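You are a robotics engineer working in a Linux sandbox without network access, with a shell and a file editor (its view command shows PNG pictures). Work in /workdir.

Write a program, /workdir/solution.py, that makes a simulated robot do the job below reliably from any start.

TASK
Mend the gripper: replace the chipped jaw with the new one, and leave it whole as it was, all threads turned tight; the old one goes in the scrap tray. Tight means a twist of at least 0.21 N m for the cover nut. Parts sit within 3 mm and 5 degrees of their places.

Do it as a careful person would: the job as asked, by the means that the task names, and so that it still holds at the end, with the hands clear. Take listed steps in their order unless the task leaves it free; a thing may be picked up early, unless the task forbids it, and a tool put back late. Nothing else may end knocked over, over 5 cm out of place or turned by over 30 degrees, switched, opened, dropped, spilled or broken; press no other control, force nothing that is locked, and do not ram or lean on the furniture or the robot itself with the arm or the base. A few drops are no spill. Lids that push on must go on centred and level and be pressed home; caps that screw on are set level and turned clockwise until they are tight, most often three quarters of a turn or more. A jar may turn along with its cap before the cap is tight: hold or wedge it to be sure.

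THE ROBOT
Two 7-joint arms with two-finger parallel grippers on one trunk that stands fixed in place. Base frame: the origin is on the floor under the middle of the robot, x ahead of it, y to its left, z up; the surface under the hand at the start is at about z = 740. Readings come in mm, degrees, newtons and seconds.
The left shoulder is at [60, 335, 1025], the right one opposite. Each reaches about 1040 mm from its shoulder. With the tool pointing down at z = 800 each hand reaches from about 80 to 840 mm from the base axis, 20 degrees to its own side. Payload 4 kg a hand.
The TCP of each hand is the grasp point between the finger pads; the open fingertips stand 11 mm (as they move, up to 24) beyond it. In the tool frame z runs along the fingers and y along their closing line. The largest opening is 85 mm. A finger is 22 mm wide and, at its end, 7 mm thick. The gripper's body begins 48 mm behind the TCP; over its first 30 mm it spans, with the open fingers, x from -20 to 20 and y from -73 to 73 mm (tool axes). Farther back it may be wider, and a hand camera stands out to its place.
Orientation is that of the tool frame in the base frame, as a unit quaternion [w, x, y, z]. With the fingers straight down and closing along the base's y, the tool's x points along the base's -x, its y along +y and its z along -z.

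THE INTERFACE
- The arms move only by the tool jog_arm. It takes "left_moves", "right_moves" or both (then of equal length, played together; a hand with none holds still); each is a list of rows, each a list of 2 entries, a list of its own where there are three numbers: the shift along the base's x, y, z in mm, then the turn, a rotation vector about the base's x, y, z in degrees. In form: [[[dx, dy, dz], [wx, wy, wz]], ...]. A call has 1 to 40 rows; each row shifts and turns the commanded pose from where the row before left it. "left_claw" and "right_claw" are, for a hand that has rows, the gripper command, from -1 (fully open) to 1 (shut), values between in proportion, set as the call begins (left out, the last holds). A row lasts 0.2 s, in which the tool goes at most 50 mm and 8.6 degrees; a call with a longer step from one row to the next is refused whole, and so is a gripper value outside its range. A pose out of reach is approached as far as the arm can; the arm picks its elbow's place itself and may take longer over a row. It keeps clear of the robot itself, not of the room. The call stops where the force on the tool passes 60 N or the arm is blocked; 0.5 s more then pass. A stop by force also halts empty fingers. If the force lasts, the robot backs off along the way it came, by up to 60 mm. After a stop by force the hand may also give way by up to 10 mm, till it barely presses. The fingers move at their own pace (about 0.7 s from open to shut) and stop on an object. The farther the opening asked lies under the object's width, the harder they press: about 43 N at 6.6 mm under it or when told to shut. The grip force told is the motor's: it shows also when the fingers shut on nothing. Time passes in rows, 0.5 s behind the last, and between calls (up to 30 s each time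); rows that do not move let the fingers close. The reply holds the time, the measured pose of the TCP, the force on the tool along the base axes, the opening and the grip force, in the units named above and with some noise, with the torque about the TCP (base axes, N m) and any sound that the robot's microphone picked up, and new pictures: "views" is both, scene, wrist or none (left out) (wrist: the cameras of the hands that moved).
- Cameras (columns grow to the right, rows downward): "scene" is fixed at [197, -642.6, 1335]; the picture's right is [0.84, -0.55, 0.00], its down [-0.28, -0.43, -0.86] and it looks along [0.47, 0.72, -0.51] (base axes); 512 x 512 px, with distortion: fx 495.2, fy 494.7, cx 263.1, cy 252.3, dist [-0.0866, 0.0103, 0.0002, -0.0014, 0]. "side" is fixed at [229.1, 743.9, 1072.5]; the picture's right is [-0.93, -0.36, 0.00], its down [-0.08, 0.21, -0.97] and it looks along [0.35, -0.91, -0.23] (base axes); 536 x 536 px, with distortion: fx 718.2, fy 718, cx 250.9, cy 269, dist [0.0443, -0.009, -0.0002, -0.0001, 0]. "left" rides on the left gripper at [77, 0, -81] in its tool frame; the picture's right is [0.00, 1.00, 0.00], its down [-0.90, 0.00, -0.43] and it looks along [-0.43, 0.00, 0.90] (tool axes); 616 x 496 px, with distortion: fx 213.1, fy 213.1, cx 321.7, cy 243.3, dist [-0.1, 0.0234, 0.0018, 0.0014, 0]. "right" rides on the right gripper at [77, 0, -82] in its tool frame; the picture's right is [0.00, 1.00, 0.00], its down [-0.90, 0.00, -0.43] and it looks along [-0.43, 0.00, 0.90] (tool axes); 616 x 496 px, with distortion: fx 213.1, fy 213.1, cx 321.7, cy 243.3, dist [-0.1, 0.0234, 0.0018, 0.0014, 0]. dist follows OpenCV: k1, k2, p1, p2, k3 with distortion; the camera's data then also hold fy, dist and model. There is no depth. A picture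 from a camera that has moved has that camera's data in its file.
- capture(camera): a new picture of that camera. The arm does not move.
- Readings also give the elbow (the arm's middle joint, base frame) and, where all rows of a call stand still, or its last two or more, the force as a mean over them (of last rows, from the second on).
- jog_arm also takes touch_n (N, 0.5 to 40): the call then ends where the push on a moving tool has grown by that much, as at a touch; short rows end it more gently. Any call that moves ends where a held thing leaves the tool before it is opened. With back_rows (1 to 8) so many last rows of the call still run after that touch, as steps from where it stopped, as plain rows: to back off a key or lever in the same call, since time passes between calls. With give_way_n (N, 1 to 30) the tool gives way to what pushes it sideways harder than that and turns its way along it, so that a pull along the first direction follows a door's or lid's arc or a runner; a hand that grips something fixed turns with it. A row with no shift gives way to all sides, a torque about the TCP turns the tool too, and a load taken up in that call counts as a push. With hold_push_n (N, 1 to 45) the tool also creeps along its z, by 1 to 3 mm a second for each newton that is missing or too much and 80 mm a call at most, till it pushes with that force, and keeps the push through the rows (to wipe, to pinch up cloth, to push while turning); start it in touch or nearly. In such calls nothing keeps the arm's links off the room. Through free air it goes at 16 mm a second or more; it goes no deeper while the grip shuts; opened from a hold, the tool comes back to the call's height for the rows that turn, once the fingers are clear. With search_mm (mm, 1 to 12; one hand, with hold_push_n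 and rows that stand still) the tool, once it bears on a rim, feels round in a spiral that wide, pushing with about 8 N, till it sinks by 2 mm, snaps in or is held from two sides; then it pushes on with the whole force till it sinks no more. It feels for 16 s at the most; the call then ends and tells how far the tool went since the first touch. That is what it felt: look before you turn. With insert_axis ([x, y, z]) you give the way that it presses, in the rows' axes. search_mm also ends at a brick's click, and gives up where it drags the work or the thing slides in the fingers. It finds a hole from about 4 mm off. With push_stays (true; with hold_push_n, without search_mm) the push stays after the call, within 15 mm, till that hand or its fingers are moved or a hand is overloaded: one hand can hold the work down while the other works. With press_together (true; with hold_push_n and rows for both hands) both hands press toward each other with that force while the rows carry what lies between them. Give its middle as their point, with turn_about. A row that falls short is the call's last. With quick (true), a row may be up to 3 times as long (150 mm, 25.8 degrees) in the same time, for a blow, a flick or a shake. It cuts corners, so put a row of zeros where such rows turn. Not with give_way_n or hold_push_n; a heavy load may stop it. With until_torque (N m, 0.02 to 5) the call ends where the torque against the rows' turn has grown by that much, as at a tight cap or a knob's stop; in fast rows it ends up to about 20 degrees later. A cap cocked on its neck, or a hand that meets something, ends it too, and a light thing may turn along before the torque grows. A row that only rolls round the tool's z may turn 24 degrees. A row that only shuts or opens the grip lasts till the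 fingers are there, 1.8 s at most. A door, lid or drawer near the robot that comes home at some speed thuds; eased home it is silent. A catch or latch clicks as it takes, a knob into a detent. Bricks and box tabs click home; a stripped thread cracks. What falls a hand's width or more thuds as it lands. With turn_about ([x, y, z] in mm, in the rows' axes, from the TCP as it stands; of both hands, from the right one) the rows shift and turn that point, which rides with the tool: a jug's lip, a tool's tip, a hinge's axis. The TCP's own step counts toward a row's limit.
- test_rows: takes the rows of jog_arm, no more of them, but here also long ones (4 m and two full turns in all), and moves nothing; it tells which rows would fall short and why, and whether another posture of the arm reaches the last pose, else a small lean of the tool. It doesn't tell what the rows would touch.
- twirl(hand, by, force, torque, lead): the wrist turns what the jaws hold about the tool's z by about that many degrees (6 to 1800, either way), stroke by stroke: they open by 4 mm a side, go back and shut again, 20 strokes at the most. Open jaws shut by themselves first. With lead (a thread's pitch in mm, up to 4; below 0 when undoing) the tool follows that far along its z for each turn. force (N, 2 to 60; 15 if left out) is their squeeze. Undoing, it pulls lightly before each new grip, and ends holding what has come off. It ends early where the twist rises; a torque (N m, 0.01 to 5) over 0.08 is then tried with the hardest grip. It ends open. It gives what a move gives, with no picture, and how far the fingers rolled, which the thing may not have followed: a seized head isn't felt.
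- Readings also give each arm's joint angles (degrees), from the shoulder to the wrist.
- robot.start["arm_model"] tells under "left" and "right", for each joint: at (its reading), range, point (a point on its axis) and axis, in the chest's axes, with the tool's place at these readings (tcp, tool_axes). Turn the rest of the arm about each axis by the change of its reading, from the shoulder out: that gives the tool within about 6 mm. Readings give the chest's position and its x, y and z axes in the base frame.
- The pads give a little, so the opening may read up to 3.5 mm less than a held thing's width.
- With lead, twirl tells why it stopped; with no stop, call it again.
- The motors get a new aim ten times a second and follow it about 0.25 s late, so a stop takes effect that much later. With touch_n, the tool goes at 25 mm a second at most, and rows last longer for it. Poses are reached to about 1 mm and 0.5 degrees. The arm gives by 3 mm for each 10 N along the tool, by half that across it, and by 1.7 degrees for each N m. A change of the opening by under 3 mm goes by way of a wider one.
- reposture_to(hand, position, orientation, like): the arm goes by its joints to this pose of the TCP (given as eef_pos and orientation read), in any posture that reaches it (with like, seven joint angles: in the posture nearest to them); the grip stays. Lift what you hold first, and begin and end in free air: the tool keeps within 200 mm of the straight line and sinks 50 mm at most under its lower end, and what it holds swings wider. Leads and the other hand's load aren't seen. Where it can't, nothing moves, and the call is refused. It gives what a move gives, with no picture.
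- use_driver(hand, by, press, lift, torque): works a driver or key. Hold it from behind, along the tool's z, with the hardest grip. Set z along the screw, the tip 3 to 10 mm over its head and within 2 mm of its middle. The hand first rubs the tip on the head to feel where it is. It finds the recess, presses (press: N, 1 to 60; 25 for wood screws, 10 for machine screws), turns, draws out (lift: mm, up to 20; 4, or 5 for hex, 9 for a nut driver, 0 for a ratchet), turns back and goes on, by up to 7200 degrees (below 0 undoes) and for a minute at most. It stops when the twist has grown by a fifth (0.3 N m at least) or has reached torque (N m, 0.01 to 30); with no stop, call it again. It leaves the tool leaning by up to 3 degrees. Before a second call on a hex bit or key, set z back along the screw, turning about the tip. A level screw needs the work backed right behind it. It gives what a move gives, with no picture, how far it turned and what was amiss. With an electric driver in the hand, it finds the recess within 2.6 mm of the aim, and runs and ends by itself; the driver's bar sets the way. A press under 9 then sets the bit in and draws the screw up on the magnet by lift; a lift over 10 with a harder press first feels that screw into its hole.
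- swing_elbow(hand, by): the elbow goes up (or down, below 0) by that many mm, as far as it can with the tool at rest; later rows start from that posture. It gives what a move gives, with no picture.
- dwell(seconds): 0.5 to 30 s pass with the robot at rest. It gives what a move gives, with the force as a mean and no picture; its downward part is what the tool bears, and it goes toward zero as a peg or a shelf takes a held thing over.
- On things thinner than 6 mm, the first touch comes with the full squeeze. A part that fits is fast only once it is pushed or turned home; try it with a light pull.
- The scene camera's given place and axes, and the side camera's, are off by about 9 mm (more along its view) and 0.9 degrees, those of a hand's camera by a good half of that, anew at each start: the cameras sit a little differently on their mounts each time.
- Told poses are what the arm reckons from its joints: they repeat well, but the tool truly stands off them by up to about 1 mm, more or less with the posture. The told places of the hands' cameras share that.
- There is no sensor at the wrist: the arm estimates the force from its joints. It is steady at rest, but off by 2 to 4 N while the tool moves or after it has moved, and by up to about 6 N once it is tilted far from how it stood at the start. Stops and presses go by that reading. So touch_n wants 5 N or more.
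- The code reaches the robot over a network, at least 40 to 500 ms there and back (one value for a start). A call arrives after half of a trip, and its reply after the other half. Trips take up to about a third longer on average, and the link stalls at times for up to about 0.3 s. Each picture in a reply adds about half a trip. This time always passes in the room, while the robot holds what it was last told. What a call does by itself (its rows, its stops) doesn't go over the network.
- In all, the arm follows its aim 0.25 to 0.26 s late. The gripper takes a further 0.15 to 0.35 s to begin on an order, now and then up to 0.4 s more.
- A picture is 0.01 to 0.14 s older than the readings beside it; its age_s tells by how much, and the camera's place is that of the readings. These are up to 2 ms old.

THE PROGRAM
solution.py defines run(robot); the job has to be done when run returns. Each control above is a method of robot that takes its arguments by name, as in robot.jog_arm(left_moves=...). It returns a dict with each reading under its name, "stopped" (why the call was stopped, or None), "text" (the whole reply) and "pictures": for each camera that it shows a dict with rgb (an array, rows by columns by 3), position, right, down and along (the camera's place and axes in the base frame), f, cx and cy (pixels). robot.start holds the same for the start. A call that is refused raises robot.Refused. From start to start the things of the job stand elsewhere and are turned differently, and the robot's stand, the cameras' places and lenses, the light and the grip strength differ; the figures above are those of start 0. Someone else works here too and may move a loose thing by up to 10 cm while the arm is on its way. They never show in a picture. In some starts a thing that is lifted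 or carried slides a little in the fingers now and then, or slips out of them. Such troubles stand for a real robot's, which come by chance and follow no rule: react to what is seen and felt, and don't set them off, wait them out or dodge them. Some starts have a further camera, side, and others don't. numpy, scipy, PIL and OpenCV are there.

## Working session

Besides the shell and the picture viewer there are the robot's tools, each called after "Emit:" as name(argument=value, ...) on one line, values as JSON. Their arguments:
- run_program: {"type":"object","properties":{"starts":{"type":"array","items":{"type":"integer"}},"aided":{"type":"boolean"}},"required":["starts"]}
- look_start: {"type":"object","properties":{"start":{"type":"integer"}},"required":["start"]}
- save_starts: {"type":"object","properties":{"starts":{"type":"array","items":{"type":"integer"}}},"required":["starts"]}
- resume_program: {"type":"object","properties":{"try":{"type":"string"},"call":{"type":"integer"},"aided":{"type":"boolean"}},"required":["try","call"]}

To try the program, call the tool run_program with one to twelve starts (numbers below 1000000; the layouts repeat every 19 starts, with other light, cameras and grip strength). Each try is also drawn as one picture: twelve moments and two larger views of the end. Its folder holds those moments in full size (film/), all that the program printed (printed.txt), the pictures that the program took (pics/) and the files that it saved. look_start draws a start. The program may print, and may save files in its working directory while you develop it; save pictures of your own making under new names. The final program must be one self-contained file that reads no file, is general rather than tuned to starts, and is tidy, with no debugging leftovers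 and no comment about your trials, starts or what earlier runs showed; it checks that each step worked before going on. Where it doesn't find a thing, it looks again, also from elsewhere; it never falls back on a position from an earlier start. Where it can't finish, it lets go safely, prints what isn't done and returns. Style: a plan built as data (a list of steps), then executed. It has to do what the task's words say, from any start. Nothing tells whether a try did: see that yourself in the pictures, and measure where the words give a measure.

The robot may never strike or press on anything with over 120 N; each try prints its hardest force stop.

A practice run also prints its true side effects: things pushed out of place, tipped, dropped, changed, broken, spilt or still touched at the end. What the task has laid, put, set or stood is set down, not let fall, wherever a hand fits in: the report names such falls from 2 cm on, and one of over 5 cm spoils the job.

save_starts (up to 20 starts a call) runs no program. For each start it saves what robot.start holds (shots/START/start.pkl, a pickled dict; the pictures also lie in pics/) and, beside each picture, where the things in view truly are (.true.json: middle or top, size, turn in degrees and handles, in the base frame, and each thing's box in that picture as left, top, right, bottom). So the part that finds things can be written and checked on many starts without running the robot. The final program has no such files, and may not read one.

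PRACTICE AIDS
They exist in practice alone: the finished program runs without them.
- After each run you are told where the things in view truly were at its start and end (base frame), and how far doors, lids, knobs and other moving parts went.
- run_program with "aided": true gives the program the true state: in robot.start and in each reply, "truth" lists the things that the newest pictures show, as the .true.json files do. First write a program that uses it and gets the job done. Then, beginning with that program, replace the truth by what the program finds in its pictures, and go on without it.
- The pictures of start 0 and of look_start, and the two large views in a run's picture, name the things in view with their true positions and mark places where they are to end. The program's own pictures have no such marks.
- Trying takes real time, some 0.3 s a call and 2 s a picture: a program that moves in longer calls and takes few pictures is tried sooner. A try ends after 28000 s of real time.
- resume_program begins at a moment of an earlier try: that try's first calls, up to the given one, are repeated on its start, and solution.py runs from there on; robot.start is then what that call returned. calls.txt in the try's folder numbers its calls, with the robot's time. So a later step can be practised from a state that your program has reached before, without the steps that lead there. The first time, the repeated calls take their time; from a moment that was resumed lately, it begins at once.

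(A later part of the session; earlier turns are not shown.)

Emit:
run_program(starts=[164,165,166,167,168,169,170,171,172,173,174,175])

```text
start 164: the program ran to its end; ended at 1623 s after 596 calls; force stops 0; side effects: none; picture: runs/037_start164/film.png
truly, at the start (base frame, mm): gripper jaw middle [590.0, -65.0, 829.0], turned 90.0 degrees; new jaw middle [725.0, -26.0, 777.0], turned 96.0 degrees; gripper cover middle [590.0, -100.0, 824.0], turned -90.0 degrees; cover nut middle [546.0, -100.0, 830.0], turned -90.0 degrees; cover nut middle [634.0, -100.0, 830.0], turned -90.0 degrees; chipped jaw middle [590.0, -135.0, 829.0], turned -90.0 degrees; scrap top [610.0, 200.0, 744.0], turned -90.0 degrees; scrap tray middle [610.0, 200.0, 757.0], turned -90.0 degrees
truly, at the end (base frame, mm): gripper jaw middle [590.0, -64.0, 829.0], turned 90.0 degrees; new jaw middle [590.0, -136.0, 829.0], turned -90.0 degrees; drive wedge middle [590.0, -100.0, 802.0], turned -90.0 degrees; gripper cover middle [590.0, -100.0, 824.0], turned -90.0 degrees; cover nut middle [546.0, -100.0, 830.0], turned -79.0 degrees; cover nut middle [634.0, -100.0, 830.0], turned -1.0 degrees; chipped jaw middle [598.0, 175.0, 781.0], turned -121.0 degrees; scrap top [610.0, 200.0, 744.0], turned -90.0 degrees
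Setback: the cover slipped out of the fingers.
Setback: the arm stopped on its way (stopped in row 9 (right hand): the held thing left the tool; the commanded pose is now the measured one).
Setback: the arm stopped on its way (stopped in row 10 (right hand): the force on the tool changed by as much as was asked; the commanded pose now lies on the row's line, as far along as the tool got).
Setback: the arm stopped on its way (stopped in row 8 (right hand): the held thing left the tool; the commanded pose is now the measured one).
Setback: the arm stopped on its way (stopped in row 12 (right hand): the held thing left the tool; the commanded pose is now the measured one).
The gripper is mended.

start 165: the program ran to its end; ended at 1270 s after 511 calls; force stops 0; side effects: none; picture: runs/037_start165/film.png
truly, at the start (base frame, mm): gripper jaw middle [590.0, -15.0, 829.0], turned 90.0 degrees; new jaw middle [489.0, -208.0, 777.0], turned 10.0 degrees; gripper cover middle [590.0, -50.0, 824.0], turned -90.0 degrees; cover nut middle [546.0, -50.0, 830.0], turned -90.0 degrees; cover nut middle [634.0, -50.0, 830.0], turned -90.0 degrees; chipped jaw middle [590.0, -85.0, 829.0], turned -90.0 degrees; scrap top [610.0, 250.0, 744.0], turned -90.0 degrees; scrap tray middle [610.0, 250.0, 757.0], turned -90.0 degrees
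truly, at the end (base frame, mm): gripper jaw middle [590.0, -15.0, 829.0], turned 90.0 degrees; new jaw middle [590.0, -86.0, 829.0], turned -90.0 degrees; drive wedge middle [590.0, -50.0, 802.0], turned -90.0 degrees; gripper cover middle [590.0, -50.0, 824.0], turned -90.0 degrees; cover nut middle [546.0, -50.0, 830.0], turned -108.0 degrees; cover nut middle [634.0, -50.0, 830.0], turned -101.0 degrees; chipped jaw middle [599.0, 227.0, 781.0], turned -120.0 degrees; scrap top [610.0, 250.0, 744.0], turned -90.0 degrees
The gripper is mended.

start 166: the program ran to its end; ended at 1370 s after 495 calls; force stops 0; side effects: none; picture: runs/037_start166/film.png
truly, at the start (base frame, mm): gripper jaw middle [590.0, -165.0, 829.0], turned 90.0 degrees; new jaw middle [626.0, -405.0, 777.0], turned -29.0 degrees; gripper cover middle [590.0, -200.0, 824.0], turned -90.0 degrees; cover nut middle [546.0, -200.0, 830.0], turned -90.0 degrees; cover nut middle [634.0, -200.0, 830.0], turned -90.0 degrees; chipped jaw middle [590.0, -235.0, 829.0], turned -90.0 degrees; scrap top [610.0, 100.0, 744.0], turned -90.0 degrees; scrap tray middle [610.0, 100.0, 757.0], turned -90.0 degrees
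truly, at the end (base frame, mm): gripper jaw middle [590.0, -165.0, 829.0], turned 90.0 degrees; new jaw middle [590.0, -234.0, 829.0], turned -90.0 degrees; drive wedge middle [590.0, -200.0, 802.0], turned -90.0 degrees; gripper cover middle [590.0, -200.0, 824.0], turned -90.0 degrees; cover nut middle [546.0, -200.0, 830.0], turned -113.0 degrees; cover nut middle [634.0, -200.0, 830.0], turned -90.0 degrees; chipped jaw middle [600.0, 106.0, 781.0], turned -90.0 degrees; scrap top [610.0, 100.0, 744.0], turned -90.0 degrees
The gripper is mended.

start 167: the program ran to its end; ended at 1394 s after 565 calls; force stops 0; side effects: none; picture: runs/037_start167/film.png
truly, at the start (base frame, mm): gripper jaw middle [640.0, -15.0, 829.0], turned 90.0 degrees; new jaw middle [643.0, -282.0, 777.0], turned -57.0 degrees; gripper cover middle [640.0, -50.0, 824.0], turned -90.0 degrees; cover nut middle [596.0, -50.0, 830.0], turned -90.0 degrees; cover nut middle [684.0, -50.0, 830.0], turned -90.0 degrees; chipped jaw middle [640.0, -85.0, 829.0], turned -90.0 degrees; scrap top [660.0, 250.0, 744.0], turned -90.0 degrees; scrap tray middle [660.0, 250.0, 757.0], turned -90.0 degrees
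truly, at the end (base frame, mm): gripper jaw middle [640.0, -15.0, 829.0], turned 90.0 degrees; new jaw middle [640.0, -84.0, 829.0], turned -90.0 degrees; drive wedge middle [640.0, -50.0, 802.0], turned -90.0 degrees; gripper cover middle [639.0, -50.0, 824.0], turned -90.0 degrees; cover nut middle [596.0, -50.0, 830.0], turned -161.0 degrees; cover nut middle [684.0, -50.0, 830.0], turned -84.0 degrees; chipped jaw middle [649.0, 252.0, 781.0], turned -120.0 degrees; scrap top [660.0, 250.0, 744.0], turned -90.0 degrees
Setback: the wedge slipped out of the fingers.
Setback: the arm stopped on its way (stopped in row 6 (right hand): the held thing left the tool; the commanded pose is now the measured one).
Setback: the arm stopped on its way (stopped in row 7 (right hand): the held thing left the tool; the commanded pose is now the measured one).
The gripper is mended.

start 168: the program ran to its end; ended at 1355 s after 523 calls; force stops 0; side effects: none; picture: runs/037_start168/film.png
truly, at the start (base frame, mm): gripper jaw middle [590.0, -15.0, 829.0], turned 90.0 degrees; new jaw middle [533.0, -239.0, 777.0], turned -45.0 degrees; drive wedge middle [590.0, -50.0, 802.0], turned -90.0 degrees; gripper cover middle [590.0, -50.0, 824.0], turned -90.0 degrees; cover nut middle [546.0, -50.0, 830.0], turned -90.0 degrees; cover nut middle [634.0, -50.0, 830.0], turned -90.0 degrees; chipped jaw middle [590.0, -85.0, 829.0], turned -90.0 degrees; scrap top [610.0, 250.0, 744.0], turned -90.0 degrees; scrap tray middle [610.0, 250.0, 757.0], turned -90.0 degrees; leaflet middle [879.0, -59.0, 873.0], turned -96.0 degrees
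truly, at the end (base frame, mm): gripper jaw middle [590.0, -14.0, 829.0], turned 90.0 degrees; new jaw middle [590.0, -85.0, 829.0], turned -90.0 degrees; drive wedge middle [590.0, -50.0, 802.0], turned -90.0 degrees; gripper cover middle [589.0, -50.0, 824.0], turned -90.0 degrees; cover nut middle [546.0, -50.0, 830.0], turned -100.0 degrees; cover nut middle [634.0, -50.0, 830.0], turned -102.0 degrees; chipped jaw middle [597.0, 226.0, 781.0], turned -120.0 degrees; scrap top [610.0, 250.0, 744.0], turned -90.0 degrees
Setback: the cover is no longer where it was.
The gripper is mended.

start 169: the program ran to its end; ended at 1255 s after 502 calls; force stops 0; side effects: none; picture: runs/037_start169/film.png
truly, at the start (base frame, mm): gripper jaw middle [590.0, -15.0, 829.0], turned 90.0 degrees; new jaw middle [546.0, 93.0, 777.0], turned 50.0 degrees; gripper cover middle [590.0, -50.0, 824.0], turned -90.0 degrees; cover nut middle [546.0, -50.0, 830.0], turned -90.0 degrees; cover nut middle [634.0, -50.0, 830.0], turned -90.0 degrees; chipped jaw middle [590.0, -85.0, 829.0], turned -90.0 degrees; scrap top [610.0, 250.0, 744.0], turned -90.0 degrees; scrap tray middle [610.0, 250.0, 757.0], turned -90.0 degrees
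truly, at the end (base frame, mm): gripper jaw middle [590.0, -15.0, 829.0], turned 90.0 degrees; new jaw middle [590.0, -84.0, 829.0], turned -90.0 degrees; drive wedge middle [590.0, -50.0, 802.0], turned -90.0 degrees; gripper cover middle [590.0, -49.0, 824.0], turned -90.0 degrees; cover nut middle [546.0, -50.0, 830.0], turned -105.0 degrees; cover nut middle [634.0, -50.0, 830.0], turned -119.0 degrees; chipped jaw middle [598.0, 226.0, 781.0], turned -120.0 degrees; scrap top [610.0, 250.0, 744.0], turned -90.0 degrees
The gripper is mended.

start 170: the program ran to its end; ended at 1149 s after 497 calls; force stops 0; side effects: none; picture: runs/037_start170/film.png
truly, at the start (base frame, mm): gripper jaw middle [590.0, -65.0, 829.0], turned 90.0 degrees; new jaw middle [426.0, -308.0, 777.0], turned -110.0 degrees; gripper cover middle [590.0, -100.0, 824.0], turned -90.0 degrees; cover nut middle [546.0, -100.0, 830.0], turned -90.0 degrees; cover nut middle [634.0, -100.0, 830.0], turned -90.0 degrees; chipped jaw middle [590.0, -135.0, 829.0], turned -90.0 degrees; scrap top [610.0, 200.0, 744.0], turned -90.0 degrees; scrap tray middle [610.0, 200.0, 757.0], turned -90.0 degrees
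truly, at the end (base frame, mm): gripper jaw middle [590.0, -65.0, 829.0], turned 90.0 degrees; new jaw middle [590.0, -135.0, 829.0], turned -90.0 degrees; drive wedge middle [590.0, -100.0, 802.0], turned -90.0 degrees; gripper cover middle [589.0, -100.0, 824.0], turned -90.0 degrees; cover nut middle [546.0, -100.0, 830.0], turned -79.0 degrees; cover nut middle [634.0, -100.0, 830.0], turned -105.0 degrees; chipped jaw middle [599.0, 175.0, 781.0], turned -119.0 degrees; scrap top [610.0, 200.0, 744.0], turned -90.0 degrees
The gripper is mended.

start 171: the program ran to its end; ended at 1307 s after 502 calls; force stops 0; side effects: none; picture: runs/037_start171/film.png
truly, at the start (base frame, mm): gripper jaw middle [590.0, -65.0, 829.0], turned 90.0 degrees; new jaw middle [728.0, -86.0, 777.0], turned 87.0 degrees; gripper cover middle [590.0, -100.0, 824.0], turned -90.0 degrees; cover nut middle [546.0, -100.0, 830.0], turned -90.0 degrees; cover nut middle [634.0, -100.0, 830.0], turned -90.0 degrees; chipped jaw middle [590.0, -135.0, 829.0], turned -90.0 degrees; scrap top [610.0, 200.0, 744.0], turned -90.0 degrees; scrap tray middle [610.0, 200.0, 757.0], turned -90.0 degrees
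truly, at the end (base frame, mm): gripper jaw middle [590.0, -65.0, 829.0], turned 90.0 degrees; new jaw middle [590.0, -134.0, 829.0], turned -90.0 degrees; drive wedge middle [590.0, -100.0, 802.0], turned -90.0 degrees; gripper cover middle [589.0, -100.0, 824.0], turned -90.0 degrees; cover nut middle [546.0, -100.0, 830.0], turned -109.0 degrees; cover nut middle [634.0, -100.0, 830.0], turned -107.0 degrees; chipped jaw middle [598.0, 175.0, 781.0], turned -120.0 degrees; scrap top [610.0, 200.0, 744.0], turned -90.0 degrees
The gripper is mended.

start 172: the program ran to its end; ended at 1248 s after 505 calls; force stops 0; side effects: none; picture: runs/037_start172/film.png
truly, at the start (base frame, mm): gripper jaw middle [590.0, -65.0, 829.0], turned 90.0 degrees; new jaw middle [468.0, -182.0, 777.0], turned 83.0 degrees; drive wedge middle [590.0, -100.0, 802.0], turned -90.0 degrees; gripper cover middle [590.0, -100.0, 824.0], turned -90.0 degrees; cover nut middle [546.0, -100.0, 830.0], turned -90.0 degrees; cover nut middle [634.0, -100.0, 830.0], turned -90.0 degrees; chipped jaw middle [590.0, -135.0, 829.0], turned -90.0 degrees; scrap top [610.0, 200.0, 744.0], turned -90.0 degrees; scrap tray middle [610.0, 200.0, 757.0], turned -90.0 degrees
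truly, at the end (base frame, mm): gripper jaw middle [590.0, -65.0, 829.0], turned 90.0 degrees; new jaw middle [590.0, -135.0, 829.0], turned -90.0 degrees; drive wedge middle [590.0, -100.0, 802.0], turned -90.0 degrees; gripper cover middle [590.0, -100.0, 824.0], turned -90.0 degrees; cover nut middle [546.0, -100.0, 830.0], turned -82.0 degrees; cover nut middle [634.0, -100.0, 830.0], turned -82.0 degrees; chipped jaw middle [600.0, 176.0, 781.0], turned -120.0 degrees; scrap top [610.0, 200.0, 744.0], turned -90.0 degrees
The gripper is mended.

start 173: the program ran to its end; ended at 1322 s after 519 calls; force stops 0; side effects: none; picture: runs/037_start173/film.png
truly, at the start (base frame, mm): gripper jaw middle [590.0, -65.0, 829.0], turned 90.0 degrees; new jaw middle [727.0, -76.0, 777.0], turned -92.0 degrees; drive wedge middle [590.0, -100.0, 802.0], turned -90.0 degrees; gripper cover middle [590.0, -100.0, 824.0], turned -90.0 degrees; cover nut middle [546.0, -100.0, 830.0], turned -90.0 degrees; cover nut middle [634.0, -100.0, 830.0], turned -90.0 degrees; chipped jaw middle [590.0, -135.0, 829.0], turned -90.0 degrees; scrap top [610.0, 200.0, 744.0], turned -90.0 degrees; scrap tray middle [610.0, 200.0, 757.0], turned -90.0 degrees
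truly, at the end (base frame, mm): gripper jaw middle [590.0, -65.0, 829.0], turned 90.0 degrees; new jaw middle [590.0, -135.0, 829.0], turned -90.0 degrees; drive wedge middle [590.0, -100.0, 802.0], turned -90.0 degrees; gripper cover middle [591.0, -101.0, 824.0], turned -90.0 degrees; cover nut middle [546.0, -100.0, 830.0], turned -111.0 degrees; cover nut middle [634.0, -100.0, 830.0], turned -89.0 degrees; chipped jaw middle [598.0, 176.0, 781.0], turned -120.0 degrees; scrap top [610.0, 200.0, 744.0], turned -90.0 degrees
Setback: the fingers did not get hold of the first nut.
The gripper is mended.

start 174: the program ran to its end; ended at 1257 s after 522 calls; force stops 0; side effects: none; picture: runs/037_start174/film.png
truly, at the start (base frame, mm): gripper jaw middle [590.0, -15.0, 829.0], turned 90.0 degrees; new jaw middle [621.0, -222.0, 777.0], turned 33.0 degrees; gripper cover middle [590.0, -50.0, 824.0], turned -90.0 degrees; cover nut middle [546.0, -50.0, 830.0], turned -90.0 degrees; cover nut middle [634.0, -50.0, 830.0], turned -90.0 degrees; chipped jaw middle [590.0, -85.0, 829.0], turned -90.0 degrees; scrap top [610.0, 250.0, 744.0], turned -90.0 degrees; scrap tray middle [610.0, 250.0, 757.0], turned -90.0 degrees
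truly, at the end (base frame, mm): gripper jaw middle [590.0, -15.0, 829.0], turned 90.0 degrees; new jaw middle [590.0, -86.0, 829.0], turned -90.0 degrees; drive wedge middle [590.0, -50.0, 802.0], turned -90.0 degrees; gripper cover middle [589.0, -50.0, 824.0], turned -90.0 degrees; cover nut middle [546.0, -50.0, 830.0], turned -84.0 degrees; cover nut middle [634.0, -50.0, 830.0], turned -110.0 degrees; chipped jaw middle [600.0, 226.0, 781.0], turned -120.0 degrees; scrap top [610.0, 250.0, 744.0], turned -90.0 degrees
Setback: the second nut is no longer where it was.
The gripper is mended.

start 175: the program ran to its end; ended at 1243 s after 497 calls; force stops 0; side effects: none; picture: runs/037_start175/film.png
truly, at the start (base frame, mm): gripper jaw middle [590.0, -15.0, 829.0], turned 90.0 degrees; new jaw middle [550.0, -406.0, 777.0], turned 89.0 degrees; gripper cover middle [590.0, -50.0, 824.0], turned -90.0 degrees; cover nut middle [546.0, -50.0, 830.0], turned -90.0 degrees; cover nut middle [634.0, -50.0, 830.0], turned -90.0 degrees; chipped jaw middle [590.0, -85.0, 829.0], turned -90.0 degrees; scrap top [610.0, 250.0, 744.0], turned -90.0 degrees; scrap tray middle [610.0, 250.0, 757.0], turned -90.0 degrees
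truly, at the end (base frame, mm): gripper jaw middle [590.0, -15.0, 829.0], turned 90.0 degrees; new jaw middle [590.0, -85.0, 829.0], turned -90.0 degrees; drive wedge middle [590.0, -50.0, 802.0], turned -89.0 degrees; gripper cover middle [589.0, -50.0, 824.0], turned -90.0 degrees; cover nut middle [546.0, -50.0, 830.0], turned -78.0 degrees; cover nut middle [634.0, -50.0, 830.0], turned -105.0 degrees; chipped jaw middle [599.0, 226.0, 781.0], turned -119.0 degrees; scrap top [610.0, 250.0, 744.0], turned -90.0 degrees
Setback: the cover slipped out of the fingers.
The gripper is mended.
```

```bash
cd /workdir; cmp solution.py dev/final_v4.py && cmp solution.py runs/037_start175/solution.py && echo same; for d in runs/037_*; do echo "$d: $(grep twirl $d/calls.txt | awk '{printf "%s ", $1}')"; done; awk '{printf "%s", ($4=="capture"?"c":($4=="test_rows"?"T":($4=="twirl"?"W":".")))} END{print ""}' runs/037_start164/calls.txt | fold -w 100; python - <<'E'
from PIL import Image
import glob
ims=[Image.open(f) for f in sorted(glob.glob('runs/037_*/film.png'))]
W=Image.new('RGB',(3*600,4*200))
for i,im in enumerate(ims):
    w,h=im.size
    W.paste(im.crop((60,600,w-20,h)).resize((600,200)),((i%3)*600,(i//3)*200))
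W.save('my/ends037.png')
E
```

```text
same
runs/037_start164: 505 578 
runs/037_start165: 410 413 491 494 497 
runs/037_start166: 408 481 
runs/037_start167: 406 547 
runs/037_start168: 431 509 
runs/037_start169: 410 488 
runs/037_start170: 405 483 
runs/037_start171: 410 488 
runs/037_start172: 410 488 491 
runs/037_start173: 405 505 
runs/037_start174: 430 508 
runs/037_start175: 406 479 
..c.c.c.c.c.c.c.c.c.c.cT.c..............................................................c..c.....c.c
.c.cT.c..............................................................c..c.....c.c.c.cT.c....c....c.c
.c.cT.c....c..c.....c.c.c.c.c.cT.c....c..c.....c.c.c.c.c.c.c.cT.c....c..c.....c.c.c.cT.c....c..c....
..c.c.c.cT.c....c...c.cT.c...c.cT.c....c.c.....c.cT.c....c..c.....c.c.c.c.c.c.cT.c......c.c.c.c.c.c.
c.cT.c....c...c.cT.c....c..c.....c.cT.c....c..c.....................................................
....W..c.c.c.cT.c....c..c....................................................W..c.c.c.c.c.c.c.c.
```

View /workdir/my/ends037.png

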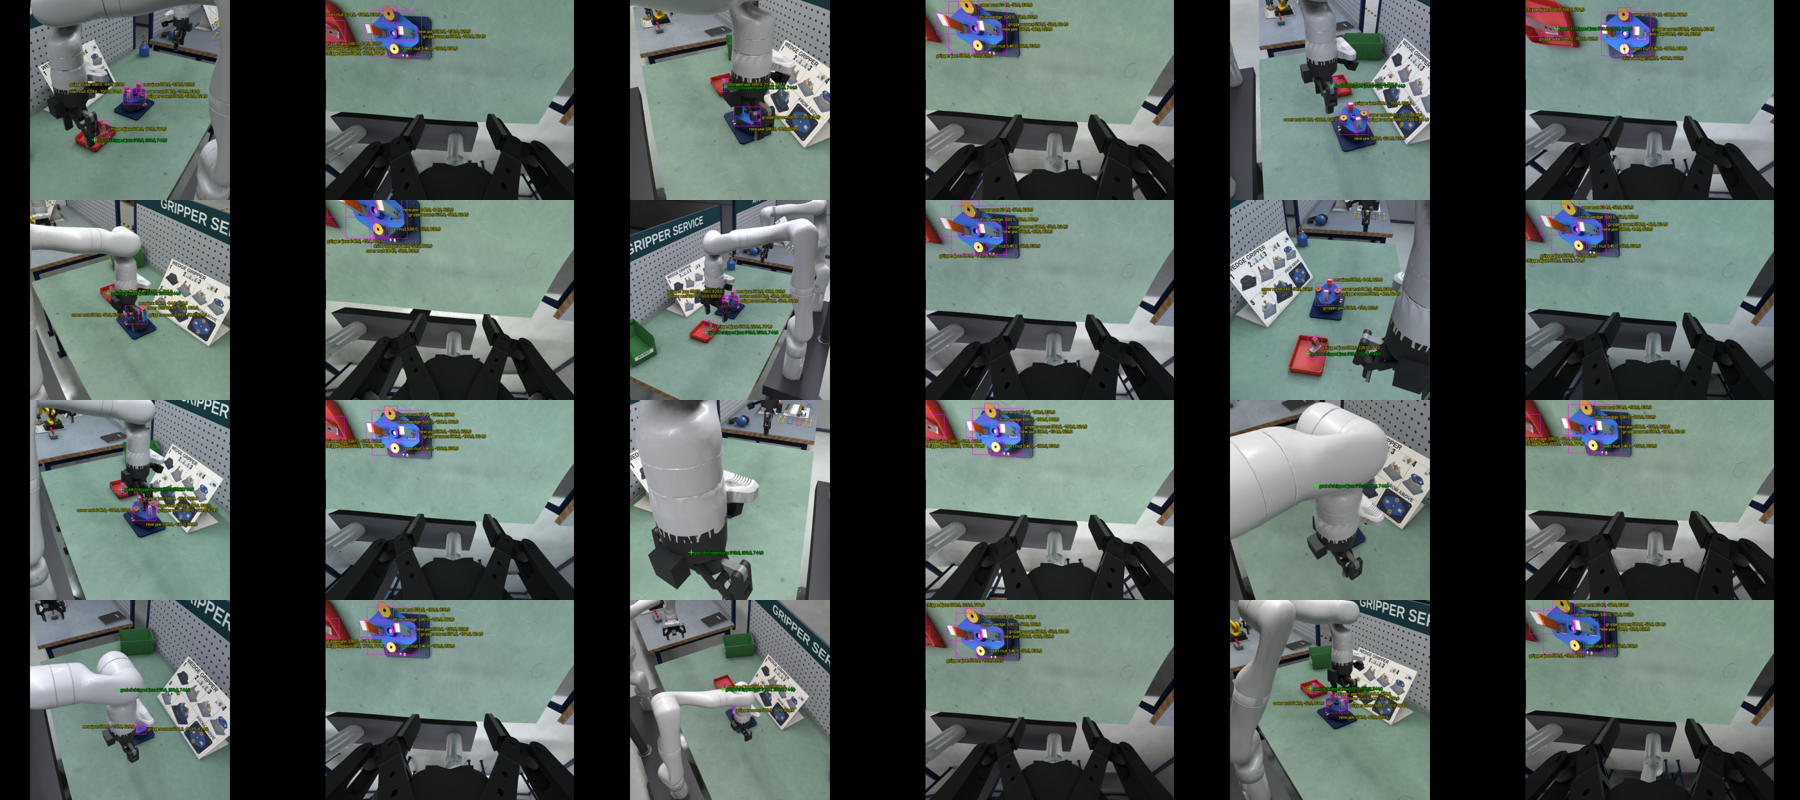

